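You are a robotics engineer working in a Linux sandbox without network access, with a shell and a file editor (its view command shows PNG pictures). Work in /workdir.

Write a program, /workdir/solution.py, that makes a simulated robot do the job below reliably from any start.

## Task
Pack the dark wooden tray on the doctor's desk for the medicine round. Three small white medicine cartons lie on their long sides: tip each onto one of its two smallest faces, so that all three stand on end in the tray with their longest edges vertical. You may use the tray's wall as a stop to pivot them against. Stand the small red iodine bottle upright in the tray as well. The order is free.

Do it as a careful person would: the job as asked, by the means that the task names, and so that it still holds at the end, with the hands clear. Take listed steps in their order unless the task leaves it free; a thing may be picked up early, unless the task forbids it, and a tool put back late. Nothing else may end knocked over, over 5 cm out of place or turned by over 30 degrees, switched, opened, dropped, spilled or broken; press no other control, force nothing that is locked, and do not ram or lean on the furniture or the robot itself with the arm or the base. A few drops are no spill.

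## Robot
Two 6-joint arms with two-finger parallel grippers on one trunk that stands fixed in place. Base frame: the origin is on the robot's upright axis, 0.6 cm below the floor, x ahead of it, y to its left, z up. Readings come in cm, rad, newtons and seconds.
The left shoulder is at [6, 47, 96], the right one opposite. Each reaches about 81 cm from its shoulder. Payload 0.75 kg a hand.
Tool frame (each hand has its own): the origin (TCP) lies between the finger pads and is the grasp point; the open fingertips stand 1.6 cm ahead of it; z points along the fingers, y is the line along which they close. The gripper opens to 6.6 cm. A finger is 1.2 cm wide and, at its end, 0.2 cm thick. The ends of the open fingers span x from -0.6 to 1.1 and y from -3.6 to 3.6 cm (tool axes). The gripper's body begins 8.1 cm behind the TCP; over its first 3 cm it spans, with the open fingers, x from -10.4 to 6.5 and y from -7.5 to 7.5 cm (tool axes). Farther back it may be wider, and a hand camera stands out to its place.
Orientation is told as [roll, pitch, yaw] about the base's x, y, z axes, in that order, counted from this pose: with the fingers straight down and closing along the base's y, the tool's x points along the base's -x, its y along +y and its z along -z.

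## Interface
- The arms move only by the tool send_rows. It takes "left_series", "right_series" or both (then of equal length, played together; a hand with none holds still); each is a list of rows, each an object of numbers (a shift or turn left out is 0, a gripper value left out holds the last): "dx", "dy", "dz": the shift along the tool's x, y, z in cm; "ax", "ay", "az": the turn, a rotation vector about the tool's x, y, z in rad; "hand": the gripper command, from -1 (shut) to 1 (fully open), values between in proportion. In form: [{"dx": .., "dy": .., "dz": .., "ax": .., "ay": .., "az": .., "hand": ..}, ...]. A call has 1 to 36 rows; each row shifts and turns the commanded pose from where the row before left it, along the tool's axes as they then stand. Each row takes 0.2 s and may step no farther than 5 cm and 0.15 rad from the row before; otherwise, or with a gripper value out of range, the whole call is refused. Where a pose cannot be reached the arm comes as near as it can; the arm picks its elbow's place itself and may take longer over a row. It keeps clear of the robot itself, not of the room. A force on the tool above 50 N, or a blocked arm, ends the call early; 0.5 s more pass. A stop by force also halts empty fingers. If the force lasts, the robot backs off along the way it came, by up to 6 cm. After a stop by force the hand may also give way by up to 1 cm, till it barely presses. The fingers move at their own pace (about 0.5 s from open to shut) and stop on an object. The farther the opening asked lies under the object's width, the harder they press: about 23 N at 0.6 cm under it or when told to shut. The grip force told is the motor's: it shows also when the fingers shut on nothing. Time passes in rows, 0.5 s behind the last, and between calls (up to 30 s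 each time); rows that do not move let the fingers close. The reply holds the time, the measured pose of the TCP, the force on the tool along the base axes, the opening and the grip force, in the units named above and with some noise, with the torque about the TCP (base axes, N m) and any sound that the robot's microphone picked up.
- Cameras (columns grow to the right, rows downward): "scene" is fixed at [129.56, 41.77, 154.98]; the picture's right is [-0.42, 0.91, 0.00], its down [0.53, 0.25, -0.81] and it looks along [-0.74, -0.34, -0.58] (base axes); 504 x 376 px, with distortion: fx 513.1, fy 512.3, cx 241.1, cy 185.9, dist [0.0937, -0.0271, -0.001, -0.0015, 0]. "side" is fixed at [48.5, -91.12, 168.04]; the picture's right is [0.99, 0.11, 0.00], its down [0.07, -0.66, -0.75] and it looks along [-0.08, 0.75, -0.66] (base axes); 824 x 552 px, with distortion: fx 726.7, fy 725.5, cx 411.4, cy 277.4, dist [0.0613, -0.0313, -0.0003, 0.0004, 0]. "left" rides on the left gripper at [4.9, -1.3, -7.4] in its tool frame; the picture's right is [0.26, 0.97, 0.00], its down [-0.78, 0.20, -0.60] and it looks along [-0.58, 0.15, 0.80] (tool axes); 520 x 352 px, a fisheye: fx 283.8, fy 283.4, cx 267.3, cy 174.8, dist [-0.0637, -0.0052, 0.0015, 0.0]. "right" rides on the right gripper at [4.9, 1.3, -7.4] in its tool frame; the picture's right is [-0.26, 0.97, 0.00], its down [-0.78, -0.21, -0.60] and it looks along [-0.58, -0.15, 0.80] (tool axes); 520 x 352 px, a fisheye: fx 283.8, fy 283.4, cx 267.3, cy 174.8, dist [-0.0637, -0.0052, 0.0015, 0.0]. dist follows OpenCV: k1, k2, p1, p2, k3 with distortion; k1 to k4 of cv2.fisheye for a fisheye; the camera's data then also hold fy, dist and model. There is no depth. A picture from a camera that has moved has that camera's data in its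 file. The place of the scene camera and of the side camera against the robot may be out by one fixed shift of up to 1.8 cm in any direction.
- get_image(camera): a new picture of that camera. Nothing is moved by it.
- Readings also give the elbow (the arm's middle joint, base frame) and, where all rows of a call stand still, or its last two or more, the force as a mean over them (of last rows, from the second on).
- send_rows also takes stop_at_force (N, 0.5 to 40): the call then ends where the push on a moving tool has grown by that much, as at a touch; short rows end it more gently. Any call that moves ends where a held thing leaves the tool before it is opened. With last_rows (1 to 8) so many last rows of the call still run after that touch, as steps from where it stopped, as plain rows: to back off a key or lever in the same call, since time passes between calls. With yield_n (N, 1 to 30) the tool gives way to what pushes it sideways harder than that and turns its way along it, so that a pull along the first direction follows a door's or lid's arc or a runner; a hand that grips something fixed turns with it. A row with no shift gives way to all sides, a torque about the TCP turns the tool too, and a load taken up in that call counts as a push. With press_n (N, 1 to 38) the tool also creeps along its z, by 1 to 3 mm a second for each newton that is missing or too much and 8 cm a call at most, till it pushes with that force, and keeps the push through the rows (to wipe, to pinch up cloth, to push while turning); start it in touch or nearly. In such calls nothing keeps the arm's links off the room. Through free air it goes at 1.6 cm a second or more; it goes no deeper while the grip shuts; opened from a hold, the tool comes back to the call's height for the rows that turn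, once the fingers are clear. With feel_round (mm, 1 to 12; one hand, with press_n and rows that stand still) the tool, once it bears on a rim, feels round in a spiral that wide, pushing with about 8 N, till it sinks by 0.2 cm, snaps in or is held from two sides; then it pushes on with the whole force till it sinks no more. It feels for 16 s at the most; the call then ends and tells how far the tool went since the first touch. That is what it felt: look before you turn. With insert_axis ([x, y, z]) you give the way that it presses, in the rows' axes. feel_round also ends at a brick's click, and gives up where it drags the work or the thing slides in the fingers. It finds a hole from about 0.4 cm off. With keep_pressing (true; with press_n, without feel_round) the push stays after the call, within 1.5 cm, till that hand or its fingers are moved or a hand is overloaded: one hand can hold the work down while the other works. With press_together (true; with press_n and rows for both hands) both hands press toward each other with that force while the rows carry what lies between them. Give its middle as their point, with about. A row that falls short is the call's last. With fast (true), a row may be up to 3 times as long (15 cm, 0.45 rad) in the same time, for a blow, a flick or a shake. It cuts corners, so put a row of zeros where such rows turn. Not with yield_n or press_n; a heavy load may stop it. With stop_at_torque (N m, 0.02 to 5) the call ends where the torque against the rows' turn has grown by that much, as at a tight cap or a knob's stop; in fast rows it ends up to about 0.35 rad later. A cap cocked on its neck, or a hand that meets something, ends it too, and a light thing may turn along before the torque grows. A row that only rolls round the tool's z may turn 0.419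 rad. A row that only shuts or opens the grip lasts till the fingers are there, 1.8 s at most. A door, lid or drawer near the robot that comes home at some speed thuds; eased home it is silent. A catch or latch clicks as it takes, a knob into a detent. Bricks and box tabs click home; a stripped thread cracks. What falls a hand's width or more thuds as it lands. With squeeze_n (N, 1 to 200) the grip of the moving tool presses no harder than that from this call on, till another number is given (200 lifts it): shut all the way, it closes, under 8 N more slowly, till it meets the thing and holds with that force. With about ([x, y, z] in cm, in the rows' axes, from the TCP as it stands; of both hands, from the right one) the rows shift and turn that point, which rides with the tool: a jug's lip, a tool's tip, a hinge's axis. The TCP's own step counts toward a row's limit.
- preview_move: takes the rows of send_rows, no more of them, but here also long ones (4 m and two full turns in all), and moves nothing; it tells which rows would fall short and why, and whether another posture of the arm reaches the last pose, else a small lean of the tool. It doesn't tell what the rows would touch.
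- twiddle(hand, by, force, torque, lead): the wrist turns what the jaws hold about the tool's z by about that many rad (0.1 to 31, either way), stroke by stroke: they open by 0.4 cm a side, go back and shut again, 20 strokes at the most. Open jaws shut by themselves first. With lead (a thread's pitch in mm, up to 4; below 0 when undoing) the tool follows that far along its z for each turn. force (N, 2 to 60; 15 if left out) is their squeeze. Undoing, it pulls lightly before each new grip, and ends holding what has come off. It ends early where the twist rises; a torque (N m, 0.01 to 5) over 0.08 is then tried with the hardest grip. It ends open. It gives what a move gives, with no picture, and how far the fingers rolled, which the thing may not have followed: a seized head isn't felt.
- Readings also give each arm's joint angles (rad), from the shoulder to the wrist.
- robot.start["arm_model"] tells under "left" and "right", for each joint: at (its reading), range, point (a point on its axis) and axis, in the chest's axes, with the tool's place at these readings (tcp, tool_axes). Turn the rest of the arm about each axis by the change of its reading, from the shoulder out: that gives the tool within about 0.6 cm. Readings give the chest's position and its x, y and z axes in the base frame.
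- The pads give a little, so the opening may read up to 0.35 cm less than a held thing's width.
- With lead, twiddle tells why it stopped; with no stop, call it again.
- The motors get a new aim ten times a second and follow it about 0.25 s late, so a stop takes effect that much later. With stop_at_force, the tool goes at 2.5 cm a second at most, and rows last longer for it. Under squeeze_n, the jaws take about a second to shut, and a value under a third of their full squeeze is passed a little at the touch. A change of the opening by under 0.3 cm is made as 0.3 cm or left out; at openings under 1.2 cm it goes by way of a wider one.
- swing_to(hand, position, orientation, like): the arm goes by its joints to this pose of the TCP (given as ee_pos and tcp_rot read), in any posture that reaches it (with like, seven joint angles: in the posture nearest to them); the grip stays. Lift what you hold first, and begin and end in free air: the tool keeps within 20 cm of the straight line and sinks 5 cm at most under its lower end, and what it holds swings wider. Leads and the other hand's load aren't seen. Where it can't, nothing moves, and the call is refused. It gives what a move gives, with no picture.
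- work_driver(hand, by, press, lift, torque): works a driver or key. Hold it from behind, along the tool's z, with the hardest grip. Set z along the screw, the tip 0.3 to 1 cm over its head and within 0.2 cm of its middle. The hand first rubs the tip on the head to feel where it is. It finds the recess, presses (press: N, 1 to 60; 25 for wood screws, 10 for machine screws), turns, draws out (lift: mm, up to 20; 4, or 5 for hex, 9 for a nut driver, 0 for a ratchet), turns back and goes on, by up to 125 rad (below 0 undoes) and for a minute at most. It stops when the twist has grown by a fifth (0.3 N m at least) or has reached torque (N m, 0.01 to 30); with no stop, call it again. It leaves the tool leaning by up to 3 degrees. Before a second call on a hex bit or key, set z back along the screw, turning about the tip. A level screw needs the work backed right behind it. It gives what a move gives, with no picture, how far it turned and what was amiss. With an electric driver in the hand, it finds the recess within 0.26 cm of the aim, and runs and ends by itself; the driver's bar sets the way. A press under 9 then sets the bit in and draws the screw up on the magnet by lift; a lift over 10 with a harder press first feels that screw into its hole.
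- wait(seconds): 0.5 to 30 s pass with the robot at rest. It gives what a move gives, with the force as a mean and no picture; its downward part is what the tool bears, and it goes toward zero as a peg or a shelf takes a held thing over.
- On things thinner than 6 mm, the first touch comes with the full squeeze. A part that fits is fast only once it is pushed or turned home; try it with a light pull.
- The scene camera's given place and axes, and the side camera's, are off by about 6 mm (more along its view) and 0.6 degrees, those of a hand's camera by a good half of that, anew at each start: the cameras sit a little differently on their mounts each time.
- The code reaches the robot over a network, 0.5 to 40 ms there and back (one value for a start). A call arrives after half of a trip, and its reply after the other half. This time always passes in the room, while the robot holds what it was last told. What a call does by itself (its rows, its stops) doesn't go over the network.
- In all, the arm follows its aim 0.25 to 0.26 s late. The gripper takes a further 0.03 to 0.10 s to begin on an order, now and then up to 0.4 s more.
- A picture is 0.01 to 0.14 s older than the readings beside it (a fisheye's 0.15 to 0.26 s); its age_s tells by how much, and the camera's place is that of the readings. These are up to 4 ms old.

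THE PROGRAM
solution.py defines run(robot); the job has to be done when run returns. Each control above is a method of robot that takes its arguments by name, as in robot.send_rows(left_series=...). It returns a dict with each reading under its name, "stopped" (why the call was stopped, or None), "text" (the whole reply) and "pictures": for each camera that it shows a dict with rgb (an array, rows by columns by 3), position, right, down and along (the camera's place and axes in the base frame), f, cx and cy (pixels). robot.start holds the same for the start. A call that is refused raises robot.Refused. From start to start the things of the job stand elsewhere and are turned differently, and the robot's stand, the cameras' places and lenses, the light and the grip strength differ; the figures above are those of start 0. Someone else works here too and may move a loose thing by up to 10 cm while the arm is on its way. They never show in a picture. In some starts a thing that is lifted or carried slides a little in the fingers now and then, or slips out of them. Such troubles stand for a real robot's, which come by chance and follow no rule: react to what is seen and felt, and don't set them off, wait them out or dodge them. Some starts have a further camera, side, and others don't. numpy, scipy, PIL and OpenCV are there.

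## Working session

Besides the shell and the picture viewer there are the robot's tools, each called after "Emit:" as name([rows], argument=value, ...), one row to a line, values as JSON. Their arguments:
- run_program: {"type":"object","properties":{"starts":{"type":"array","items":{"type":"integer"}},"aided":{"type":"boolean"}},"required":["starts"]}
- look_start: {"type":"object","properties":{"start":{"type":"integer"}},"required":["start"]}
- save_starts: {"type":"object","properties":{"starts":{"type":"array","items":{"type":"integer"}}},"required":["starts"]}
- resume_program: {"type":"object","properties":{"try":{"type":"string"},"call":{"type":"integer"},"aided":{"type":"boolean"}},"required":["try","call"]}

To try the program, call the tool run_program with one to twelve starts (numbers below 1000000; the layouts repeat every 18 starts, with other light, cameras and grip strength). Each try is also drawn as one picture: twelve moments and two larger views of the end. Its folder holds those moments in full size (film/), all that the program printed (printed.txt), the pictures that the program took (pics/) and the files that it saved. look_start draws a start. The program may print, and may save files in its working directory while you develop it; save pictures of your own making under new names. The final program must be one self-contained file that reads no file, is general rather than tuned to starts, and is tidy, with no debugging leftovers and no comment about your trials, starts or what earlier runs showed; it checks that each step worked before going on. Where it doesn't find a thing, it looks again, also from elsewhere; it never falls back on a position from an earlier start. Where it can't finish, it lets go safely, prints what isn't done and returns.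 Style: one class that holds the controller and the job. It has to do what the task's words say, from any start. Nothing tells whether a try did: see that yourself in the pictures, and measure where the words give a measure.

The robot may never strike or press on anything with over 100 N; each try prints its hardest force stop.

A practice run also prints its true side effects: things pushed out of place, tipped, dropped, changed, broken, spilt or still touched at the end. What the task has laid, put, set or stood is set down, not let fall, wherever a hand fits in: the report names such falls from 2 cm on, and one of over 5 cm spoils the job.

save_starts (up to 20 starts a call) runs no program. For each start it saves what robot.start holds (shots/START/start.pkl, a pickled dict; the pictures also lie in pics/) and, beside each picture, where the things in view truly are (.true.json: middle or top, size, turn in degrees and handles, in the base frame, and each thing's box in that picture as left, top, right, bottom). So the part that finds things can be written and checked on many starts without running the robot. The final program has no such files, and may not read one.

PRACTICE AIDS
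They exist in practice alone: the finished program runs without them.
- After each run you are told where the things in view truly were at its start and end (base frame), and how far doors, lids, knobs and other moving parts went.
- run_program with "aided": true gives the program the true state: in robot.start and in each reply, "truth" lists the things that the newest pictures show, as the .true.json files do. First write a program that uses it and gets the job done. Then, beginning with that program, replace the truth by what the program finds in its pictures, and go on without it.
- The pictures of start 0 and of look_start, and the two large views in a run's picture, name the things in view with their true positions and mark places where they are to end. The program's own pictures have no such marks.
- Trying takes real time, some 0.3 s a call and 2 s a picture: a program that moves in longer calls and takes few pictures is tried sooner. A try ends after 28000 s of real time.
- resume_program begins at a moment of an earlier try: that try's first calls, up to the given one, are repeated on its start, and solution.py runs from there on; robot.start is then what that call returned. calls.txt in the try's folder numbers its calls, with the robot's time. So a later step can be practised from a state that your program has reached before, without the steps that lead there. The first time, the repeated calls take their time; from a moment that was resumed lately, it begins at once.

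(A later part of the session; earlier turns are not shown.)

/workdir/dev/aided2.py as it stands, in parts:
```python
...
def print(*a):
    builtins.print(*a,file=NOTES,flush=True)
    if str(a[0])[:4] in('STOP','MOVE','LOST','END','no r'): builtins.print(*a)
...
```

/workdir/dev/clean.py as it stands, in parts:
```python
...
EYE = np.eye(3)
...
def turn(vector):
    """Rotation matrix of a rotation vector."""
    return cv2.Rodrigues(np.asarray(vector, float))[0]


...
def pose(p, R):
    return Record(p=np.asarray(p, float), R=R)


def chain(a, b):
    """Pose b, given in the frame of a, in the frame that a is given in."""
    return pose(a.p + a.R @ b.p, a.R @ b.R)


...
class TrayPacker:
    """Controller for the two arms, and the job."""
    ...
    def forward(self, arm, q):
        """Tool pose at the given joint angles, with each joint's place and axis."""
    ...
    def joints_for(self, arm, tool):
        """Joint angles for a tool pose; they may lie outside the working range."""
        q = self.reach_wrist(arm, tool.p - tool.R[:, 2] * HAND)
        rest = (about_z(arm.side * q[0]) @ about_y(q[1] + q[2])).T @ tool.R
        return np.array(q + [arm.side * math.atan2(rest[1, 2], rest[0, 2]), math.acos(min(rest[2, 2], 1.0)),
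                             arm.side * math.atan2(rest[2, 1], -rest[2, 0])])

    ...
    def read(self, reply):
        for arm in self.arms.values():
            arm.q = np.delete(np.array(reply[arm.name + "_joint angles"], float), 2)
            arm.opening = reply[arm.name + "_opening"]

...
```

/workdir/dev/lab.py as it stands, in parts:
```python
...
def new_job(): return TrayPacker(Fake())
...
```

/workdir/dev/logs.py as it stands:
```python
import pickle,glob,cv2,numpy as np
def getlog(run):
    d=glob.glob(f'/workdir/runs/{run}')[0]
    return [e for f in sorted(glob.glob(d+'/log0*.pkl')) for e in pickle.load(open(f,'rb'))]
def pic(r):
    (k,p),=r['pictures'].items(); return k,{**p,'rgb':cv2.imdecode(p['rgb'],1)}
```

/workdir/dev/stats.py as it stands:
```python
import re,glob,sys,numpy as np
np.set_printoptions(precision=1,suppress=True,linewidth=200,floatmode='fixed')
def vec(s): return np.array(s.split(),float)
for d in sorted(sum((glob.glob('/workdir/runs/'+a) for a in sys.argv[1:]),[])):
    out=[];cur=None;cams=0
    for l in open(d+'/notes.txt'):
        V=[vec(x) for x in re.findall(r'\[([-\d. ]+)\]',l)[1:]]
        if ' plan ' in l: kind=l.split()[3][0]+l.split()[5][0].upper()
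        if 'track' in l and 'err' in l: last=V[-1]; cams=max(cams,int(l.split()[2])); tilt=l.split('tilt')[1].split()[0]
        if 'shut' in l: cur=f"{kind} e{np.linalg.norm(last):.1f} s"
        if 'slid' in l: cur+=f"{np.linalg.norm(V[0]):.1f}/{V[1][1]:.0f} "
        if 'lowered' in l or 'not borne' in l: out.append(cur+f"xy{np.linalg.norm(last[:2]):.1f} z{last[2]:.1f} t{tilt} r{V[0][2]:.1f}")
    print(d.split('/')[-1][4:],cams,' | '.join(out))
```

Emit:
run_program(starts=[26,15,45,46,47,48], aided=true)

```text
start 26: the program ran to its end; ended at 377 s after 223 calls; force stops 0; side effects: none; picture: runs/016_start26/film.png
truly, at the start (base frame, cm): medicine box middle [38.4, -21.6, 76.9], turned -176.0 degrees; wooden tray middle [58.2, -8.4, 77.6], turned -96.0 degrees; medicine box middle [38.4, -12.7, 76.9], turned 5.0 degrees; medicine box middle [37.6, -2.1, 76.9], turned 38.0 degrees; iodine bottle middle [41.8, 7.3, 78.7], turned 127.0 degrees; wooden tray top [58.2, -8.4, 75.8], turned -96.0 degrees; mouse mat middle [59.6, -7.9, 74.6], turned -166.0 degrees
truly, at the end (base frame, cm): medicine box middle [60.2, -8.4, 79.6], turned -130.0 degrees; wooden tray middle [58.2, -8.4, 77.6], turned -96.0 degrees; medicine box middle [52.5, -14.7, 79.6], turned 50.0 degrees; medicine box middle [54.2, -0.8, 79.6], turned 50.0 degrees; iodine bottle middle [63.1, -15.9, 80.0], turned 89.0 degrees; wooden tray top [58.2, -8.4, 75.8], turned -96.0 degrees
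truly, parts that move: desk upper drawer slides from 0 (shut) to 330 (open) mm: 0 at the start, 0 to 0 on the way, 0 at the end; keyboard nine key slides from 0 (shut) to 2 (open) mm: -0 at the start, -0 to -0 on the way, -0 at the end; keyboard six key slides from 0 (shut) to 2 (open) mm: -0 at the start, -0 to -0 on the way, -0 at the end; keyboard three key slides from 0 (shut) to 2 (open) mm: -0 at the start, -0 to -0 on the way, -0 at the end; keyboard eight key slides from 0 (shut) to 2 (open) mm: -0 at the start, -0 to -0 on the way, -0 at the end; keyboard five key slides from 0 (shut) to 2 (open) mm: -0 at the start, -0 to -0 on the way, -0 at the end; keyboard two key slides from 0 (shut) to 2 (open) mm: -0 at the start, -0 to -0 on the way, -0 at the end; keyboard seven key slides from 0 (shut) to 2 (open) mm: -0 at the start, -0 to -0 on the way, -0 at the end
!slid [-0.6 -0.0  0.8] [-0.1  3.7  0.2]
!slid [-1.2 -0.1  2.1] [  2.2 -36.5   1.0]
All three cartons and the bottle stand in the tray.

start 15: the program ran to its end; ended at 470 s after 293 calls; force stops 0; side effects: none; picture: runs/016_start15/film.png
truly, at the start (base frame, cm): medicine box middle [37.3, -20.9, 76.2], turned -137.0 degrees; wooden tray middle [56.0, -3.7, 76.8], turned -93.0 degrees; medicine box middle [38.6, -10.2, 76.2], turned -96.0 degrees; medicine box middle [34.5, -1.2, 76.2], turned -1.0 degrees; iodine bottle middle [39.0, 12.7, 77.9], turned 103.0 degrees; wooden tray top [56.0, -3.7, 75.0], turned -93.0 degrees; mouse mat middle [57.4, -3.2, 73.8], turned -163.0 degrees
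truly, at the end (base frame, cm): medicine box middle [61.2, -10.7, 78.8], turned 4.0 degrees; wooden tray middle [56.0, -3.7, 76.8], turned -93.0 degrees; medicine box middle [61.7, -0.7, 78.8], turned -176.0 degrees; medicine box middle [50.9, -10.3, 78.8], turned -176.0 degrees; iodine bottle middle [51.5, -0.5, 79.2], turned 71.0 degrees; wooden tray top [56.0, -3.7, 75.0], turned -93.0 degrees
truly, parts that move: desk upper drawer slides from 0 (shut) to 330 (open) mm: 0 at the start, 0 to 0 on the way, 0 at the end; keyboard nine key slides from 0 (shut) to 2 (open) mm: -0 at the start, -0 to -0 on the way, -0 at the end; keyboard six key slides from 0 (shut) to 2 (open) mm: -0 at the start, -0 to -0 on the way, -0 at the end; keyboard eight key slides from 0 (shut) to 2 (open) mm: -0 at the start, -0 to -0 on the way, -0 at the end; keyboard three key slides from 0 (shut) to 2 (open) mm: -0 at the start, -0 to -0 on the way, -0 at the end; keyboard five key slides from 0 (shut) to 2 (open) mm: -0 at the start, -0 to -0 on the way, -0 at the end; keyboard seven key slides from 0 (shut) to 2 (open) mm: -0 at the start, -0 to -0 on the way, -0 at the end; keyboard two key slides from 0 (shut) to 2 (open) mm: -0 at the start, -0 to -0 on the way, -0 at the end
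!unsettled [-0.2 -0.2 -0.9] 0.8
!pick failed 6.6
!relay 1s carton side left held [2.2 0.0 0.6] open 6.6 endlean 20 m 0.0 room 6.5 [-21.7   1.4] head -59
!relay 0s carton side left held [2.4 0.0 0.6] open 6.6 endlean 20 m 0.0 room 6.5 [-21.7   1.4] head -59
All three cartons and the bottle stand in the tray.

start 45: the program ran to its end; ended at 349 s after 211 calls; force stops 0; side effects: none; picture: runs/016_start45/film.png
truly, at the start (base frame, cm): medicine box middle [33.9, -17.7, 76.3], turned -66.0 degrees; wooden tray middle [50.7, -0.2, 77.0], turned -87.0 degrees; medicine box middle [30.1, -8.5, 76.3], turned -130.0 degrees; medicine box middle [30.4, 2.9, 76.3], turned 114.0 degrees; iodine bottle middle [25.3, 19.5, 78.0], turned -137.0 degrees; wooden tray top [50.7, -0.2, 75.1], turned -87.0 degrees
truly, at the end (base frame, cm): medicine box middle [45.4, 6.7, 79.0], turned -30.0 degrees; wooden tray middle [50.7, -0.2, 77.0], turned -87.0 degrees; medicine box middle [46.1, -7.2, 79.0], turned -30.0 degrees; medicine box middle [56.5, -3.3, 79.0], turned -30.0 degrees; iodine bottle middle [55.5, 7.0, 79.3], turned -14.0 degrees; wooden tray top [50.7, -0.2, 75.1], turned -87.0 degrees
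truly, parts that move: desk upper drawer slides from 0 (shut) to 330 (open) mm: 0 at the start, 0 to 0 on the way, 0 at the end; keyboard nine key slides from 0 (shut) to 2 (open) mm: -0 at the start, -0 to -0 on the way, -0 at the end; keyboard six key slides from 0 (shut) to 2 (open) mm: -0 at the start, -0 to -0 on the way, -0 at the end; keyboard three key slides from 0 (shut) to 2 (open) mm: -0 at the start, -0 to -0 on the way, -0 at the end; keyboard eight key slides from 0 (shut) to 2 (open) mm: -0 at the start, -0 to -0 on the way, -0 at the end; keyboard five key slides from 0 (shut) to 2 (open) mm: -0 at the start, -0 to -0 on the way, -0 at the end; keyboard two key slides from 0 (shut) to 2 (open) mm: -0 at the start, -0 to -0 on the way, -0 at the end; keyboard seven key slides from 0 (shut) to 2 (open) mm: -0 at the start, -0 to -0 on the way, -0 at the end
!slid [-0.3  0.0  0.5] [  0.5 -10.6   0.0]
All three cartons and the bottle stand in the tray.

start 46: the program ran to its end; ended at 357 s after 219 calls; force stops 0; side effects: none; picture: runs/016_start46/film.png
truly, at the start (base frame, cm): medicine box middle [33.0, -13.5, 76.6], turned 171.0 degrees; wooden tray middle [56.9, -0.9, 77.2], turned -95.0 degrees; medicine box middle [33.4, -4.0, 76.6], turned -93.0 degrees; medicine box middle [38.6, 10.5, 76.6], turned 173.0 degrees; iodine bottle middle [34.2, 23.2, 78.3], turned 88.0 degrees; wooden tray top [56.9, -0.9, 75.4], turned -95.0 degrees
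truly, at the end (base frame, cm): medicine box middle [62.5, -1.2, 79.2], turned -19.0 degrees; wooden tray middle [56.9, -0.9, 77.2], turned -95.0 degrees; medicine box middle [55.0, -7.3, 79.2], turned 161.0 degrees; medicine box middle [51.9, -0.4, 79.2], turned 161.0 degrees; iodine bottle middle [53.0, 6.6, 79.6], turned 172.0 degrees; wooden tray top [56.9, -0.9, 75.4], turned -95.0 degrees
truly, parts that move: desk upper drawer slides from 0 (shut) to 330 (open) mm: 0 at the start, 0 to 0 on the way, 0 at the end; keyboard three key slides from 0 (shut) to 2 (open) mm: -0 at the start, -0 to -0 on the way, -0 at the end; keyboard six key slides from 0 (shut) to 2 (open) mm: -0 at the start, -0 to -0 on the way, -0 at the end; keyboard nine key slides from 0 (shut) to 2 (open) mm: -0 at the start, -0 to -0 on the way, -0 at the end; keyboard two key slides from 0 (shut) to 2 (open) mm: -0 at the start, -0 to -0 on the way, -0 at the end; keyboard five key slides from 0 (shut) to 2 (open) mm: -0 at the start, -0 to -0 on the way, -0 at the end; keyboard eight key slides from 0 (shut) to 2 (open) mm: -0 at the start, -0 to -0 on the way, -0 at the end; keyboard zero key slides from 0 (shut) to 2 (open) mm: -0 at the start, -0 to -0 on the way, -0 at the end
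All three cartons and the bottle stand in the tray.

start 47: the program ran to its end; ended at 403 s after 242 calls; force stops 0; side effects: none; picture: runs/016_start47/film.png
truly, at the start (base frame, cm): medicine box middle [28.3, -18.5, 76.6], turned 16.0 degrees; wooden tray middle [51.7, -5.4, 77.3], turned -94.0 degrees; medicine box middle [33.6, -6.1, 76.6], turned 74.0 degrees; medicine box middle [27.9, 0.8, 76.6], turned 96.0 degrees; iodine bottle middle [36.7, 18.4, 78.3], turned -70.0 degrees; wooden tray top [51.7, -5.4, 75.4], turned -94.0 degrees; mouse mat middle [53.1, -4.9, 74.2], turned -164.0 degrees; keyboard six key middle [67.9, 5.7, 75.8], slid to -0.0 (shut 0.0, open 0.2); keyboard three key middle [68.1, 7.8, 75.7], slid to -0.0 (shut 0.0, open 0.2); keyboard nine key middle [67.7, 3.6, 75.9], slid to -0.0 (shut 0.0, open 0.2); desk upper drawer middle [43.4, 4.2, 59.4], slid to 0.0 (shut 0.0, open 33.0); keyboard five key middle [70.0, 5.5, 75.8], slid to -0.0 (shut 0.0, open 0.2); keyboard two key middle [70.2, 7.6, 75.7], slid to -0.0 (shut 0.0, open 0.2); keyboard eight key middle [69.8, 3.4, 75.9], slid to -0.0 (shut 0.0, open 0.2)
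truly, at the end (base frame, cm): medicine box middle [53.9, -2.0, 79.3], turned 165.0 degrees; wooden tray middle [51.7, -5.4, 77.3], turned -94.0 degrees; medicine box middle [46.2, -11.9, 79.3], turned -15.0 degrees; medicine box middle [57.0, -12.5, 79.3], turned -15.0 degrees; iodine bottle middle [46.8, 2.0, 79.6], turned -51.0 degrees; wooden tray top [51.7, -5.4, 75.4], turned -94.0 degrees
truly, parts that move: keyboard six key slides from 0 (shut) to 2 (open) mm: -0 at the start, -0 to -0 on the way, -0 at the end; keyboard three key slides from 0 (shut) to 2 (open) mm: -0 at the start, -0 to -0 on the way, -0 at the end; keyboard nine key slides from 0 (shut) to 2 (open) mm: -0 at the start, -0 to -0 on the way, -0 at the end; desk upper drawer slides from 0 (shut) to 330 (open) mm: 0 at the start, 0 to 0 on the way, 0 at the end; keyboard five key slides from 0 (shut) to 2 (open) mm: -0 at the start, -0 to -0 on the way, -0 at the end; keyboard two key slides from 0 (shut) to 2 (open) mm: -0 at the start, -0 to -0 on the way, -0 at the end; keyboard eight key slides from 0 (shut) to 2 (open) mm: -0 at the start, -0 to -0 on the way, -0 at the end; keyboard zero key slides from 0 (shut) to 2 (open) mm: -0 at the start, -0 to -0 on the way, -0 at the end
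!changed 3 by [0.0 0.0 0.0] 0.0 bel 0.86 err [ 6.0 -6.9 -0.0] tilt 0 h 5.0 foot 0.0
!pick failed 6.6
!slid [ 1.3 -0.0  0.7] [ 0.1 -8.2 -0.2]
All three cartons and the bottle stand in the tray.

start 48: the program ran to its end; ended at 350 s after 216 calls; force stops 0; side effects: none; picture: runs/016_start48/film.png
truly, at the start (base frame, cm): medicine box middle [32.4, -12.3, 77.2], turned 64.0 degrees; wooden tray middle [49.8, -2.0, 77.9], turned -91.0 degrees; medicine box middle [27.9, -1.4, 77.2], turned -162.0 degrees; medicine box middle [28.2, 7.1, 77.2], turned 108.0 degrees; iodine bottle middle [29.6, 18.1, 79.0], turned -51.0 degrees; wooden tray top [49.8, -2.0, 76.0], turned -91.0 degrees; keyboard nine key middle [65.2, 8.0, 76.6], slid to -0.0 (shut 0.0, open 0.2); desk upper drawer middle [40.9, 7.2, 60.0], slid to 0.0 (shut 0.0, open 33.0); keyboard six key middle [65.3, 10.0, 76.5], slid to -0.0 (shut 0.0, open 0.2); keyboard eight key middle [67.3, 7.9, 76.6], slid to -0.0 (shut 0.0, open 0.2); keyboard three key middle [65.4, 12.1, 76.4], slid to -0.0 (shut 0.0, open 0.2)
truly, at the end (base frame, cm): medicine box middle [52.0, 1.3, 79.9], turned 166.0 degrees; wooden tray middle [49.8, -2.0, 77.9], turned -91.0 degrees; medicine box middle [44.6, -5.5, 79.9], turned -14.0 degrees; medicine box middle [54.6, -8.4, 79.9], turned -14.0 degrees; iodine bottle middle [45.1, 4.8, 80.3], turned 46.0 degrees; wooden tray top [49.8, -2.0, 76.0], turned -91.0 degrees
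truly, parts that move: keyboard nine key slides from 0 (shut) to 2 (open) mm: -0 at the start, -0 to -0 on the way, -0 at the end; desk upper drawer slides from 0 (shut) to 330 (open) mm: 0 at the start, 0 to 0 on the way, 0 at the end; keyboard six key slides from 0 (shut) to 2 (open) mm: -0 at the start, -0 to -0 on the way, -0 at the end; keyboard eight key slides from 0 (shut) to 2 (open) mm: -0 at the start, -0 to -0 on the way, -0 at the end; keyboard three key slides from 0 (shut) to 2 (open) mm: -0 at the start, -0 to -0 on the way, -0 at the end; keyboard five key slides from 0 (shut) to 2 (open) mm: -0 at the start, -0 to -0 on the way, -0 at the end; keyboard seven key slides from 0 (shut) to 2 (open) mm: -0 at the start, -0 to -0 on the way, -0 at the end; keyboard two key slides from 0 (shut) to 2 (open) mm: -0 at the start, -0 to -0 on the way, -0 at the end
All three cartons and the bottle stand in the tray.
```

```bash
cd /workdir/dev; python stats.py '016*'; grep -B8 -A8 -- "-36.5" ../runs/016_start26/notes.txt | cut -c1-170; grep -B7 -A8 "unsettled" ../runs/016_start15/notes.txt | cut -c1-170; grep -h "bel 0.[23][0-9] err" ../runs/016*/notes.txt | grep -v track | cut -c1-100
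```

```text
start15 3 cR e0.2 s0.1/1 0.1/0 xy0.3 z0.0 t89 r0.2 | cR e0.2 s0.1/0 0.2/-2 xy0.1 z-0.0 t87 r-0.1 | bL e0.4 s0.0/-0 0.1/-0 xy0.2 z-0.0 t1 r-0.0 | bL e0.4 s0.1/-0 0.1/-1 xy0.2 z0.0 t3 r-0.1 | cR e0.2 s0.0/1 0.6/-4 xy0.3 z-0.2 t96 r-0.1
start26 3 bR e0.2 s0.1/-0 0.7/-2 xy0.2 z-0.1 t2 r-0.2 | cR e0.1 s0.5/-0 0.3/0 xy0.2 z-0.1 t89 r-0.0 | cR e0.2 s0.1/1 1.0/4 xy0.1 z-0.3 t86 r-0.2 | cR e0.1 s0.1/2 2.4/-36 0.1/-1 xy0.1 z-0.1 t91 r-0.2
start45 3 cR e0.3 s0.6/-11 0.1/-1 xy0.1 z-0.0 t91 r-0.2 | bL e0.4 s0.2/2 0.1/0 xy0.5 z0.1 t3 r0.2 | cR e0.3 s0.0/0 0.5/-3 xy0.2 z-0.1 t93 r-0.2 | cR e0.2 s0.0/-0 0.3/-3 xy0.0 z-0.1 t93 r-0.2
start46 3 bL e0.1 s0.1/-0 0.0/-1 xy0.4 z0.2 t1 r0.2 | cR e0.1 s0.0/-4 0.1/0 xy0.2 z-0.1 t89 r-0.1 | cR e0.1 s0.0/0 0.1/-1 xy0.1 z-0.1 t89 r-0.2 | cL e0.5 s0.1/-0 0.1/-0 xy0.2 z-0.2 t89 r-0.3
start47 3 bL e0.3 s0.2/-2 0.1/1 xy0.7 z-0.6 t1 r-0.9 | cR e0.3 s0.0/-1 0.4/0 xy0.1 z0.1 t88 r-0.1 | cR e0.1 s0.0/1 0.4/-2 xy0.2 z-0.2 t90 r-0.3 | cR e0.1 s0.1/3 1.5/-8 0.1/1 xy0.0 z-0.1 t90 r-0.3
start48 3 cR e0.2 s0.0/1 0.1/-0 xy0.2 z0.1 t88 r0.2 | cR e0.4 s0.0/1 0.0/-0 xy0.9 z-0.2 t91 r-0.2 | cL e0.2 s0.1/0 0.1/-0 xy0.4 z-0.3 t90 r-0.3 | bL e0.2 s0.0/-0 0.1/0 xy0.0 z-0.3 t2 r-0.4
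[174]     settle [-0.1  0.1  0.0] 0.4
[175]     settle [ 0.1 -0.0 -0.0] 0.4
[178]   track 3 by [0.0 0.1 0.1] 0.2 bel 0.01 0.02 0.01 0.02 err [ 0.1  0.0 -0.0] tilt 0 h 5.0 foot 0.0
[178]     settle [0.1 0.1 0.0] 0.3
[179]     settle [-0.1 -0.1 -0.1] 0.1
[180]   shut 2.89
[184]   slide [-0.1  0.0  0.1] [-0.1  1.6  0.1]
[184] plan 0s carton side right held [1.4 0.0 1.9] open 6.6 endlean 71 m 0.0 room 3.6 [-5.0  7.0] head 14
[190] !slid [-1.2 -0.1  2.1] [  2.2 -36.5   1.0]
[190]   track 3 by [-0.1  0.2  0.1] 1.0 bel 0.03 0.06 -0.00 err [-0.1  0.0 -0.2] tilt 125 h 9.3 foot 4.3
[190] plan 0s carton side right held [ 0.3 -0.0  3.9] open 6.6 endlean 35 m 0.0 room 3.6 [-5.0  7.0] head 29
[195]   slide [ 0.1  0.0 -0.1] [-0.0 -0.8 -0.3]
[195]   track 3 by [ 0.0  0.1 -0.1] 0.6 bel 0.03 0.01 0.00 err [-0.0  0.1 -0.1] tilt 91 h 7.8 foot 5.1
[198]     settle [0.2 0.1 0.4] 0.7
[199]     settle [ 0.0 -0.3 -0.1] 0.3
[205]   lowered [ 0.2  0.1 -0.2] [-12.2, -11.1, 9.3]
[223] survey 8s [57.5 -8.6 74.8]
[117]      carton side [-21.5   1.6] bel 0.57 err [ 0.1  0.2 -0.1] tilt 0 h 5.0 foot 0.1
[117]      bottle end [-17.7  15.6] bel 0.45 err [ 0.2  0.1 -0.0] tilt 0 h 8.5 foot 0.1
[117] plan 1s carton side right held [ 1.3 -0.0  1.9] open 6.6 endlean 70 m -0.9 room 4.5 [-5.0 -7.0] head -6
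[122]   track 3 by [-0.1  0.1  0.1] 0.2 bel 0.04 0.07 0.23 0.00 err [ 0.1  0.3 -0.1] tilt 0 h 5.0 foot 0.1
[123]     settle [-0.1  0.0 -0.1] 0.1
[124]     settle [0.1 0.2 0.1] 0.3
[127]   track 3 by [0.0 0.1 0.1] 0.1 bel 0.01 0.09 0.22 0.00 err [ 0.1  0.3 -0.0] tilt 0 h 5.0 foot 0.1
[130] !unsettled [-0.2 -0.2 -0.9] 0.8
[131] !pick failed 6.6
[146] survey 8s [55.9 -3.6 73.7]
[146]      carton end [ 5.5 -6.9] bel 0.65 err [-0.1 -0.1 -0.1] tilt 90 h 7.8 foot 1.3
[146]      carton end [5.5 3.3] bel 0.54 err [-0.0  0.0  0.0] tilt 90 h 7.8 foot 1.3
[146]      carton side [-21.4   1.6] bel 0.57 err [ 0.2  0.2 -0.1] tilt 0 h 5.0 foot 0.1
[146]      bottle end [-17.7  15.7] bel 0.44 err [ 0.2  0.2 -0.0] tilt 0 h 8.5 foot 0.1
[146] plan 1s bottle end left held [-0.7  0.0 -1.0] open 6.6 endlean 35 m 0.0 room 3.9 [-5.0  3.5] head -31
[151]   track 3 by [-0.4  0.2  0.3] 0.5 bel 0.01 0.08 0.13 0.01 err [0.3 0.2 0.1] tilt 0 h 8.5 foot 0.1
```

```bash
cd /workdir/dev; python - <<'E'
from lab import *
from logs import *
L=getlog('016_start15'); j=new_job(); a=j.arms['right']
for i in range(117,132):
    n,k,r=L[i]
    if n=='send_rows':
        rows=k.get('right_series'); j.read(r); R=j.forward(a,a.q).R
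        d=R@np.sum([[x.get(c,0) for c in('dx','dy','dz')] for x in rows],axis=0)
        print(i,len(rows),d,r['right_ee_pos'],a.q*100,r['right_ft_force'],[l for l in r['text'].split('\n') if 'short' in l or 'reach' in l])
E
```

```text
118 4 [0. 0. 0.] [22.0, -31.95, 109.17] [ 46.9 -70.7 213.3  31.9 138.4 -79.9] [7.1, 5.9, 9.2] []
119 20 [ 20.95   9.59 -31.87] [36.52, -1.63, 84.04] [ 88.3 102.5  66.8  26.5 166.   87.6] [-20.4, -25.3, -0.4] []
123 2 [-0.14  0.41  0.34] [36.33, -1.26, 84.14] [ 89.2 102.8  65.4  26.2 166.2  88.7] [-16.2, -21.5, -1.2] []
124 8 [-0.08 -0.22 -4.49] [36.45, -1.01, 80.42] [ 89.2 108.6  66.5  26.2 159.3  87.4] [4.7, 4.9, 5.3] []
128 2 [-0.1  -0.24 -0.09] [36.09, -1.41, 79.4] [ 89.4 108.6  70.2  26.2 157.4  86.7] [11.2, 13.6, 1.6] []
129 5 [0.76 0.56 1.95] [36.64, -0.94, 80.81] [ 89.  108.6  65.1  26.2 160.2  86.4] [14.5, 17.4, -0.4] []
130 4 [-0.29 -0.4  -0.54] [36.23, -1.52, 79.42] [ 89.  108.6  70.2  26.2 157.6  86. ] [20.9, 27.4, -5.1] []
131 7 [-0.06 -0.04  3.67] [36.12, -1.74, 82.41] [ 88.8 105.4  66.5  26.4 165.6  88.7] [-1.3, -1.4, -8.6] []
```

```bash
cd /workdir/dev; cat > t50.py <<'E'
from lab import *
from logs import *
from scipy.optimize import least_squares
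for name in ['016_start15','016_start26','016_start45','016_start46','014_start5']:
  L=getlog(name); j=TrayPacker(Record(start=L[0][2]))
  for an,a in j.arms.items():
    j.read(L[0][2]); P0=j.forward(a,a.q); P=pose([0,0,0],EYE); D=[]
    for n,k,r in L[1:]:
        if an+'_series' in k:
            if r['stopped']: break
            for x in k[an+'_series']: P=chain(P,pose([x.get(c,0) for c in('dx','dy','dz')],turn([x.get(c,0) for c in('ax','ay','az')])))
            q0=a.q; j.read(r); d=a.q-q0
            D.append((P,a.q,np.sign(d)*(abs(d)>0.03)))
    Q=np.array([d[1] for d in D]); S=np.array([d[2] for d in D])
    def res(x,full=False):
        B=pose(P0.p+x[:3],turn(x[3:6]/100)@P0.R); lag=Q-np.array([j.joints_for(a,chain(B,d[0])) for d in D])
        return ((100*lag-x[6:12]-S*x[12:18])*abs(S)).ravel()
    f=least_squares(res,np.zeros(18),loss='soft_l1',f_scale=0.3); g=least_squares(lambda y:res(np.r_[np.zeros(6),y]),np.zeros(12),loss='soft_l1',f_scale=0.3)
    print(name,an,f.x[:6],'rot',100*np.array(L[0][2][an+'_tcp_rot']),'bias',f.x[6:12].round(1),'fr',f.x[12:].round(1),round(f.cost,1),round(g.cost,1))
E
python t50.py
```

```text
016_start15 left [ 0.84  0.43  0.31 -1.   -0.46  1.86] rot [1.2 0.5 0. ] bias [ 2.1  0.1  0.2 -0.   0.6 -0. ] fr [-0.3 -0.9 -0.7 -0.4 -0.5 -0.5] 19.9 24.7
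016_start15 right [-0.35  0.68  0.39  0.61 -1.06  2.23] rot [-0.7  0.7  0.2] bias [-2.3  0.1  0.9  0.3  0.1 -0.1] fr [-0.1 -0.8 -0.9 -0.3 -0.6 -0.3] 33.3 45.7
016_start26 left [ 0.31  0.18 -0.2  -0.9  -2.15  0.29] rot [ 1.2  0.7 -0.2] bias [-0.3  1.2 -2.9  1.   3.6 -0.2] fr [-0.2 -0.4 -0.6 -0.5 -0.4 -1.2] 3.0 6.8
016_start26 right [-0.33  0.58  0.41  0.72 -1.    1.57] rot [-0.5  0.7  0.2] bias [-1.9  0.7  0.6  0.2  0.3 -0.2] fr [-0.1 -1.  -0.7 -0.2 -0.4 -0.3] 33.9 40.9
016_start45 left [ 0.58  0.42  0.29 -0.82 -1.05  1.46] rot [1.1 0.7 0. ] bias [1.9 0.2 0.6 0.3 0.6 0.1] fr [-0.3 -0.7 -1.  -0.4 -0.6 -0.7] 10.8 14.8
016_start45 right [ 0.57 -0.66  0.31  0.85 -1.14 -2.43] rot [-0.7  0.9  0.2] bias [ 2.3  0.6  0.5 -0.   0.2 -0.2] fr [-0.1 -1.  -0.8 -0.3 -0.5 -0.2] 25.4 32.6
016_start46 left [ 0.5   0.36  0.19 -0.58 -0.97  1.51] rot [ 1.1  0.7 -0.1] bias [ 1.2  0.2  0.1  0.5  0.7 -0.5] fr [ 0.1 -1.  -0.9 -0.3 -0.5 -0.3] 19.6 23.3
016_start46 right [ 0.32 -0.03  0.37  0.84 -1.15 -0.22] rot [-1.2  0.7  0.2] bias [0.4 0.1 0.6 0.4 0.4 0.3] fr [-0.2 -0.8 -1.  -0.4 -0.4 -0.4] 23.5 32.6
014_start5 left [-0.21 -0.29  0.6  -1.11 -1.47 -0.62] rot [ 1.   0.7 -0.2] bias [-0.9  0.5  0.7  0.3  0.2 -0.1] fr [-0.4 -0.8 -0.8 -0.5 -0.5 -0.6] 17.7 24.1
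014_start5 right [ 0.86 -0.69  0.38  1.11 -1.06 -2.68] rot [-1.   0.7 -0.1] bias [ 2.2  0.6  0.   0.2  0.5 -0.5] fr [-0.1 -0.9 -0.7 -0.2 -0.4 -0.3] 14.7 19.9
```

```bash
cd /workdir/dev; ls; cat build.sh; wc -l p*.py clean.py; cat p0_head.py p0b_shapes.py p3_init.py
```

```text
a.txt
aided1.py
aided2.py
aided3.py
b.txt
build.sh
cam.py
clean.py
data.py
devlib.py
edit.py
explore1.py
job1.py
job2.py
kin.py
lab.py
logs.py
noside.py
old
p0_head.py
p0b_shapes.py
p1_arm.py
p2_plan.py
p3_init.py
p5_vision.py
p6_job.py
replay.py
st.py
states
stats.py
t1.py
t10.py
t11.py
t12.py
t13.py
t14.py
t15.py
t16.py
t17.py
t18.py
t19.py
t2.py
t20.py
t21.py
t22.py
t23.py
t24.py
t25.py
t26.py
t27.py
t28.py
t29.py
t3.py
t30.py
t31.py
t32.py
t33.py
t34.py
t35.py
t36.py
t4.py
t40.py
t41.py
t42.py
t43.py
t44.py
t45.py
t46.py
t47.py
t48.py
t49.py
t5.py
t50.py
t6.py
t7.py
t8.py
t9.py
tap.py
try.sh
#!/bin/bash
cd /workdir/dev
python - "$@" <<'PY'
import sys
parts=[open(f).read().strip('\n') for f in ['p0_head.py','p0b_shapes.py','p3_init.py','p1_arm.py','p2_plan.py','p5_vision.py','p6_job.py']]
s='\n\n\n'.join(parts[:3])+'\n\n'+'\n\n'.join(parts[3:])+'\n'
open('clean.py','w').write(s)
open('../solution.py','w').write(s+''.join(open(f).read() for f in sys.argv[1:]))
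PY
python -m py_compile ../solution.py && rm -rf ../__pycache__ && wc -l ../solution.py
   166 p0_head.py
   139 p0b_shapes.py
   165 p1_arm.py
   291 p2_plan.py
    27 p3_init.py
   364 p5_vision.py
   160 p6_job.py
  1315 clean.py
  2627 total
"""Stand three medicine cartons on end, and the iodine bottle upright, in the wooden tray.

A carton is gripped across its thickness with the hand leaning one way, turned by a
right angle in the air and set down with the hand leaning the other way. Things and
cameras are located by fitting shape models to the edges in the pictures.
Lengths are in cm and angles in rad.
"""
import functools
import itertools
import math
from types import SimpleNamespace as Record

import cv2
import numpy as np
from scipy.ndimage import gaussian_filter
from scipy.spatial.transform import Rotation

UP = np.array([0.0, 0.0, 1.0])
EYE = np.eye(3)
BASE = Record(p=np.zeros(3), R=EYE)
BALL = np.array([way for way in itertools.product((-1, 0, 1), repeat=3) if any(way)], float)
BALL /= np.linalg.norm(BALL, axis=1, keepdims=True)

# The robot. Joints: waist, shoulder, elbow, forearm roll, wrist pitch, wrist roll.
SIDE = {"left": -1.0, "right": 1.0}
UPPER_ARM, ELBOW_OFFSET, FOREARM, HAND = math.hypot(30, 6), math.atan2(6, 30), 30.0, 19.98
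JOINT_MIN = np.array([-1.0, -1.5, 0.42, -2.8, 0.28, -2.95])
JOINT_MAX = np.array([2.0, 1.15, 2.9, 2.8, 2.12, 2.95])
JOINT_ERROR = np.array([0.02, 0.02, 0.02, 0.05, 0.04, 0.05])
FINGERS_DOWN = np.diag([-1.0, 1.0, -1.0])
FULL_OPENING = 6.6
# Poses (x, y, z, heading, lean) from which the right hand overlooks the desk; the first is its home.
LOOKOUTS = [(22, -32, 109, 1.25, 0.45), (40, -26, 114, 1.6, 0.1), (22, -10, 114, 0.55, 0.3),
            (46, -18, 110, 2.0, 0.0), (32, -14, 112, 0.6, 0.0)]
DECK = (np.array([-5.0, 0.0, 80.5]), np.array([21.0, 62.0, 3.0]))
# Parts of the hand in tool axes, each given by two cross-sections (x from, to, y from, to, z).
# A finger's y counts from its pad.
FINGER_PARTS = [((-0.6, 1.1, 0.0, 0.3, 1.6), (-3.1, 3.2, 0.6, 2.8, -5.3)),
                ((-3.1, 3.2, 0.6, 2.8, -5.3), (-2.2, 2.2, 0.6, 2.8, -7.7))]
BODY_PARTS = [((-2.3, 2.0, -7.6, 7.6, -7.7), (-3.0, 3.0, -7.6, 7.6, -10.4)),
              ((-3.7, 3.0, -3.0, 3.0, -10.4), (-3.7, 3.5, -3.5, 3.5, -22.0)),
              ((-10.5, -10.1, -2.5, 2.5, -9.9), (-11.3, -3.5, -2.5, 2.5, -12.1)),
              ((-11.3, -3.5, -2.5, 2.5, -12.1), (-7.5, -3.5, -2.5, 2.5, -14.2)),
              ((4.3, 5.9, -2.4, 2.4, -7.4), (2.0, 6.5, -2.4, 2.4, -8.8))]

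# The things, as half sizes; their own z is the axis that has to end vertical.
KINDS = ["carton", "carton", "carton", "bottle"]
HALF = {"carton": np.array([1.5, 2.5, 3.9]), "bottle": np.array([2.0, 2.0, 4.25])}
BOTTLE_RINGS = [(0, 0, True), (1, 0, True), (1, 0.7, True), (1, 3.9, True), (1, 5.3, False), (0.62, 6.6, False),
                (0.65, 8.5, True), (0, 8.5, True)]
POSTURE = {"end": EYE,
           "side": np.array([[0.0, 0.0, 1.0], [1.0, 0.0, 0.0], [0.0, 1.0, 0.0]]),
           "flat": np.array([[0.0, 0.0, 1.0], [0.0, -1.0, 0.0], [1.0, 0.0, 0.0]])}
# What to search the pictures for: each kind and posture at so many headings over this arc.
SEARCHES = {("carton", "side"): (6, math.pi), ("carton", "end"): (4, math.pi), ("carton", "flat"): (4, math.pi),
            ("bottle", "end"): (1, 0.0), ("bottle", "side"): (12, 2 * math.pi)}
# The tray's x runs from its low front wall to its back wall; z counts from the desk.
TRAY_X, TRAY_Y, TRAY_WALL = 11.5, 16.0, 1.2
TRAY_FOOT, TRAY_FLOOR, TRAY_FRONT, TRAY_RIM = 0.3, 1.3, 3.5, 6.1
DESK_HEIGHT = 74.0
# The least belief with which a thing counts as found, and the tray as still in its place.
FOUND, IN_PLACE = 0.31, 0.26
# The doubt from which on the thing to be gripped, or any other, counts as moved.
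TARGET_MOVED, OTHER_MOVED = 0.09, 0.36

SQUEEZE = {"carton": 8.0, "bottle": 14.0}
HOVER = {"pick": 6.5, "place": 3.5}
MOST_ROUNDS = 20


def turn(vector):
    """Rotation matrix of a rotation vector."""
    return cv2.Rodrigues(np.asarray(vector, float))[0]


def turn_between(start, end):
    """Rotation vector, in the base frame, that takes one set of axes to another."""
    return Rotation.from_matrix(end @ start.T).as_rotvec()


def about_z(angle):
    c, s = math.cos(angle), math.sin(angle)
    return np.array([[c, -s, 0.0], [s, c, 0.0], [0.0, 0.0, 1.0]])


def about_y(angle):
    c, s = math.cos(angle), math.sin(angle)
    return np.array([[c, 0.0, s], [0.0, 1.0, 0.0], [-s, 0.0, c]])


def tool_axes(heading, lean):
    """Tool axes with level jaws; the fingers point down and, by lean, towards heading."""
    return about_z(heading) @ about_y(-lean) @ FINGERS_DOWN


def pose(p, R):
    return Record(p=np.asarray(p, float), R=R)


def chain(a, b):
    """Pose b, given in the frame of a, in the frame that a is given in."""
    return pose(a.p + a.R @ b.p, a.R @ b.R)


def inverse(a):
    return pose(-a.R.T @ a.p, a.R.T)


def put(body, place):
    body.p, body.R = place.p, place.R
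    return body


def raised(a, height):
    return pose(a.p + height * UP, a.R)


def backed_off(tool, height):
    """A tool pose, raised; fingers that lean forward are also drawn back along themselves."""
    back = tool.R[:, 2] / tool.R[2, 2] if tool.R[2, 0] < 0 else UP
    return pose(tool.p + height * back, tool.R)


def squared(held, thing):
    """A thing's pose in the tool's frame, once the closing pads have centred it and turned it square."""
    if thing.round:
        axis = held.R[:, 2]
        wanted = axis * [1, 0, 1]
    else:
        axis = held.R[:, np.argmax(abs(held.R[1]))]
        wanted = axis * [0, 1, 0]
    return pose(held.p * [1, 0, 1], turn(np.cross(axis, wanted) / np.linalg.norm(wanted)) @ held.R)


def square(reach, spacing):
    """A level grid of points round the origin."""
    steps = np.arange(-reach, reach + spacing / 2, spacing)
    return np.array(list(itertools.product(steps, steps, [0])))


def block(frame, low, high):
    """Box between two corners of a frame."""
    low, high = np.asarray(low, float), np.asarray(high, float)
    return Record(p=frame.p + frame.R @ (low + high) / 2, R=frame.R, half=abs(high - low) / 2, round=False)


def lattice(near, far, spacing):
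    """Points all over the surface of a part that is given by two cross-sections."""
    near, far = np.array(near), np.array(far)
    extent = [max(near[1] - near[0], far[1] - far[0]), max(near[3] - near[2], far[3] - far[2]), abs(far[4] - near[4])]
    steps = np.stack(np.meshgrid(*[np.linspace(0, 1, int(e / spacing) + 2) for e in extent]), -1).reshape(-1, 3)
    a, b, c = steps[(steps % 1 == 0).any(axis=1)].T
    x0, x1, y0, y1, z = (near + c[:, None] * (far - near)).T
    return np.c_[x0 + a * (x1 - x0), y0 + b * (y1 - y0), z]


def distance(points, solid):
    """Distance of points from a box or a cylinder, negative inside it."""
    x, y, z = np.abs(solid.R.T @ (points.reshape(-1, 3) - solid.p).T)
    if solid.round:
        x, y = np.hypot(x, y), 0 * y
    x, y, z = x - solid.half[0], y - solid.half[1], z - solid.half[2]
    outside = np.sqrt(np.maximum(x, 0) ** 2 + np.maximum(y, 0) ** 2 + np.maximum(z, 0) ** 2)
    return (outside + np.minimum(np.maximum(np.maximum(x, y), z), 0)).reshape(points.shape[:-1])


def spaced(a, b, spacing):
    """Evenly spaced points between two."""
    count = max(round(np.linalg.norm(b - a) / spacing), 1)
    return a + (np.arange(count)[:, None] + 0.5) / count * (b - a)


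def shape_of(lines, spacing):
    """Samples along edges, each given as (from, to, one face's normal, the other's, way out of the shape, sharp).

    A sharp edge shows where either face is seen; any other only where just one is.
    """
    samples = [(point, (b - a) / np.linalg.norm(b - a), *rest) for a, b, *rest in lines for point in spaced(a, b, spacing)]
    points, tangents, one, two, bulges, sharp = map(np.array, zip(*samples))
    return Record(points=points, tangents=tangents, faces=np.array([one, two]), bulges=bulges, sharp=sharp)


def stacked(corners, rings, creased):
    """Edges of a shape made of scaled copies of a polygon; a ring is (scale, z, whether it is sharp)."""
    grid = np.array([[(x * scale, y * scale, z) for x, y in corners] for scale, z, _ in rings])
    after = np.roll(grid, -1, axis=1)
    normals = np.cross(after[1:] - grid[:-1], grid[1:] - after[:-1])
    normals /= np.linalg.norm(normals, axis=2, keepdims=True)
    for i, j in itertools.product(range(1, len(rings) - 1), range(len(corners))):
        face, below, beside = normals[i, j], normals[i - 1, j], normals[i, j - 1]
        yield grid[i, j], after[i, j], face, below, face + below, rings[i][2]
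        if i < len(rings) - 2:
            yield grid[i, j], grid[i + 1, j], face, beside, (face + beside) / (1 + face @ beside), creased


def tray_lines():
    """Edges at which a wall's dark face meets the desk or the wall's lit top."""
    for out, along, rim in ((-EYE[0], TRAY_Y * EYE[1], TRAY_FRONT), (EYE[0], TRAY_Y * EYE[1], TRAY_RIM),
                            (-EYE[1], TRAY_X * EYE[0], TRAY_RIM), (EYE[1], TRAY_X * EYE[0], TRAY_RIM)):
        foot, inner = out * [TRAY_X - 0.1, TRAY_Y, 0], 0.9 * along
        top = foot + (rim - 0.15) * UP
        yield top - inner, top + inner, out, 0 * UP, UP - out, False
        yield top - 1.1 * out - inner, top - 1.1 * out + inner, -out, 0 * UP, UP + out, False
        if out[0] < 1:
            yield foot + TRAY_FOOT * UP - along, foot + TRAY_FOOT * UP + along, out, -UP, out - UP, False


def skin_of(patches):
    """Patches of a surface, each given as (point, normal, whether it is red rather than pale)."""
    points, normals, red = map(np.array, zip(*patches))
    return Record(points=points, normals=normals, red=red)


def shapes():
    x, y, z = HALF["carton"]
    rings = [(0, -z, True), (1, -z, True), (1, z, True), (0, z, True)]
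    carton = shape_of(stacked([(x, y), (-x, y), (-x, -y), (x, -y)], rings, True), 0.9)
    carton.skin = skin_of([((way * a, way * b, height), way * normal, False) for way in (-1, 1) for height in (-2.4, 0, 2.4)
                           for a, b, normal in ((x, -1.3, EYE[0]), (x, 1.3, EYE[0]), (0, y, EYE[1]))])
    carton.print = skin_of([((way * a, way * b, height), way * normal, False)
                            for way in (-1, 1) for height in np.linspace(0.3 - z, z - 0.3, 45) for across in np.linspace(-1, 1, 13)
                            for a, b, normal in ((x, across * (y - 0.4), EYE[0]), (across * (x - 0.4), y, EYE[1]))])
    radius, _, z = HALF["bottle"]
    circle = [about_z(angle)[0] for angle in np.arange(16) * math.pi / 8]
    rings = [(scale, height - z, sharp) for scale, height, sharp in BOTTLE_RINGS]
    bottle = shape_of(stacked([radius * way[:2] for way in circle], rings, False), 0.9)
    bottle.skin = skin_of([(out * way + (height - z) * UP, way + rise * UP, red) for way in circle[::2] for out, height, rise, red
                           in ((radius, 1.6, 0, False), (radius, 3.0, 0, False), (1.7, 5.7, 0.5, True), (1.2, 7.7, 0.3, True))])
    bottle.print = skin_of([(radius * about_z(angle)[0] + height * UP, about_z(angle)[0], False)
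                            for angle in np.arange(64) * math.pi / 32 for height in np.linspace(0.3 - z, 0.8, 30)])
    return {"carton": carton, "bottle": bottle, "tray": shape_of(tray_lines(), 1.5)}


def ramp(values, low, high):
    """-1 up to low, 1 from high on, and in proportion between."""
    return np.clip(2 * (values - low) / (high - low) - 1, -1, 1)


def project(view, points):
    """Pixels at which a camera sees points."""
    x, y, z = np.moveaxis((points - view.p) @ view.R, -1, 0)
    lens, k = view.lens, view.lens["dist"]
    if lens["model"] == "fisheye":
        radius = np.hypot(x, y) + 1e-6
        angle = np.arctan2(radius, z)
        s = np.minimum(angle, 1.3) ** 2
        scale = angle * (1 + s * (k[0] + s * (k[1] + s * (k[2] + s * k[3])))) / radius
        x, y = x * scale, y * scale
    else:
        x, y = x / np.maximum(z, 1), y / np.maximum(z, 1)
        s = np.minimum(x * x + y * y, 1)
        scale = 1 + s * (k[0] + s * (k[1] + s * k[4]))
        x, y = (x * scale + 2 * k[2] * x * y + k[3] * (s + 2 * x * x),
                y * scale + 2 * k[3] * x * y + k[2] * (s + 2 * y * y))
    return np.stack([lens["f"] * x + lens["cx"], lens["fy"] * y + lens["cy"]], -1)


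def sample(image, pixels):
    """Values of an image at pixel places; zero outside it."""
    flat = pixels.reshape(-1, 2).astype(np.float32)
    padded = np.resize(flat, (len(flat) // 512 + 1, 512, 2))
    values = cv2.remap(image, padded, None, cv2.INTER_LINEAR).reshape(-1, *image.shape[2:])
    return values[:len(flat)].reshape(pixels.shape[:-1] + image.shape[2:])


def pattern(view, blur):
    """The details of about this size in a picture, all brought to much the same contrast."""
    light = view.colour[..., 0]
    detail = cv2.GaussianBlur(light, (0, 0), blur) - cv2.GaussianBlur(light, (0, 0), 2 * blur)
    return detail / np.sqrt(cv2.GaussianBlur(detail ** 2, (0, 0), 2 * blur) + 0.02 ** 2)


def search(score, starts, spread, stages, count=700):
    """The vector with the best score(vectors, margin), found in ever smaller clouds round the best ones so far."""
    draws, best = np.random.default_rng(0).normal(size=(count, len(spread))) * spread, np.atleast_2d(starts)
    for size, margin in stages:
        tries = np.vstack([best, np.resize(best, draws.shape) + size * draws])
        best = tries[np.argsort(-score(tries, margin))[:count // 80 + 2]]
    return best[0]


def moved(body, pivot, moves):
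    """Places and axes of a body after each of many moves (shift, turn about a pivot)."""
    turns = Rotation.from_rotvec(moves[:, 3:]).as_matrix()
    return pivot + moves[:, :3] + turns @ (body.p - pivot), turns @ body.R


def counter_moved(body, pivot, moves):
    """Places and axes at which a body appears to a camera that makes those moves."""
    turns = Rotation.from_rotvec(-moves[:, 3:]).as_matrix()
    return pivot + np.einsum("nij,nj->ni", turns, body.p - pivot - moves[:, :3]), turns @ body.R


def make_move(bodies, pivot, move):
    for body in bodies:
        (body.p,), (body.R,) = moved(body, pivot, move[None])


def tether(body, anchor, shift, twist):
    """Declare how far, along and about an anchor's axes, a body may truly be from where it is now."""
    body.anchor, body.expected = anchor, chain(inverse(anchor), body)
    body.slack = np.r_[np.broadcast_to(shift, 3), np.broadcast_to(twist, 3)]
    return body


class TrayPacker:
    """Controller for the two arms, and the job."""

    def __init__(self, robot):
        self.robot = robot
        self.finger = [lattice(*part, 1.3) for part in FINGER_PARTS]
        self.body = [lattice(*part, 2.2) for part in BODY_PARTS]
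        self.shapes = shapes()
        self.arms = {}
        for name, side in SIDE.items():
            shoulder = np.add(robot.start["chest position"], robot.start["arm_model"][name]["point"][1])
            lag = np.array([[0.003, 0.026, 0.006, 0.002, 0.004, 0.005], [-0.003, -0.008, -0.010, -0.002, -0.004, -0.005]])
            arm = Record(name=name, side=side, shoulder=shoulder, lag=lag, rising=np.zeros(6, int), touching=False,
                         sightings=[], errors=np.zeros(12), seen_at=np.zeros((0, 6)), strays=np.zeros((0, 6)))
            arm.home, *arm.lookouts = (self.joints_for(arm, pose([x, y * side, z], tool_axes(heading * side, lean)))
                                       for x, y, z, heading, lean in LOOKOUTS)
            self.arms[name] = arm
        self.read(robot.start)
        for arm in self.arms.values():
            arm.command = arm.q.copy()
        self.cameras = list(robot.start["pictures"])
        self.tray, self.things, self.grip = None, [], None
        self.mounts, self.desk_colours, self.desk_spots, self.setbacks, self.wary = {}, {}, [], [], True

    def other(self, arm):
        return self.arms["left" if arm.name == "right" else "right"]
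```

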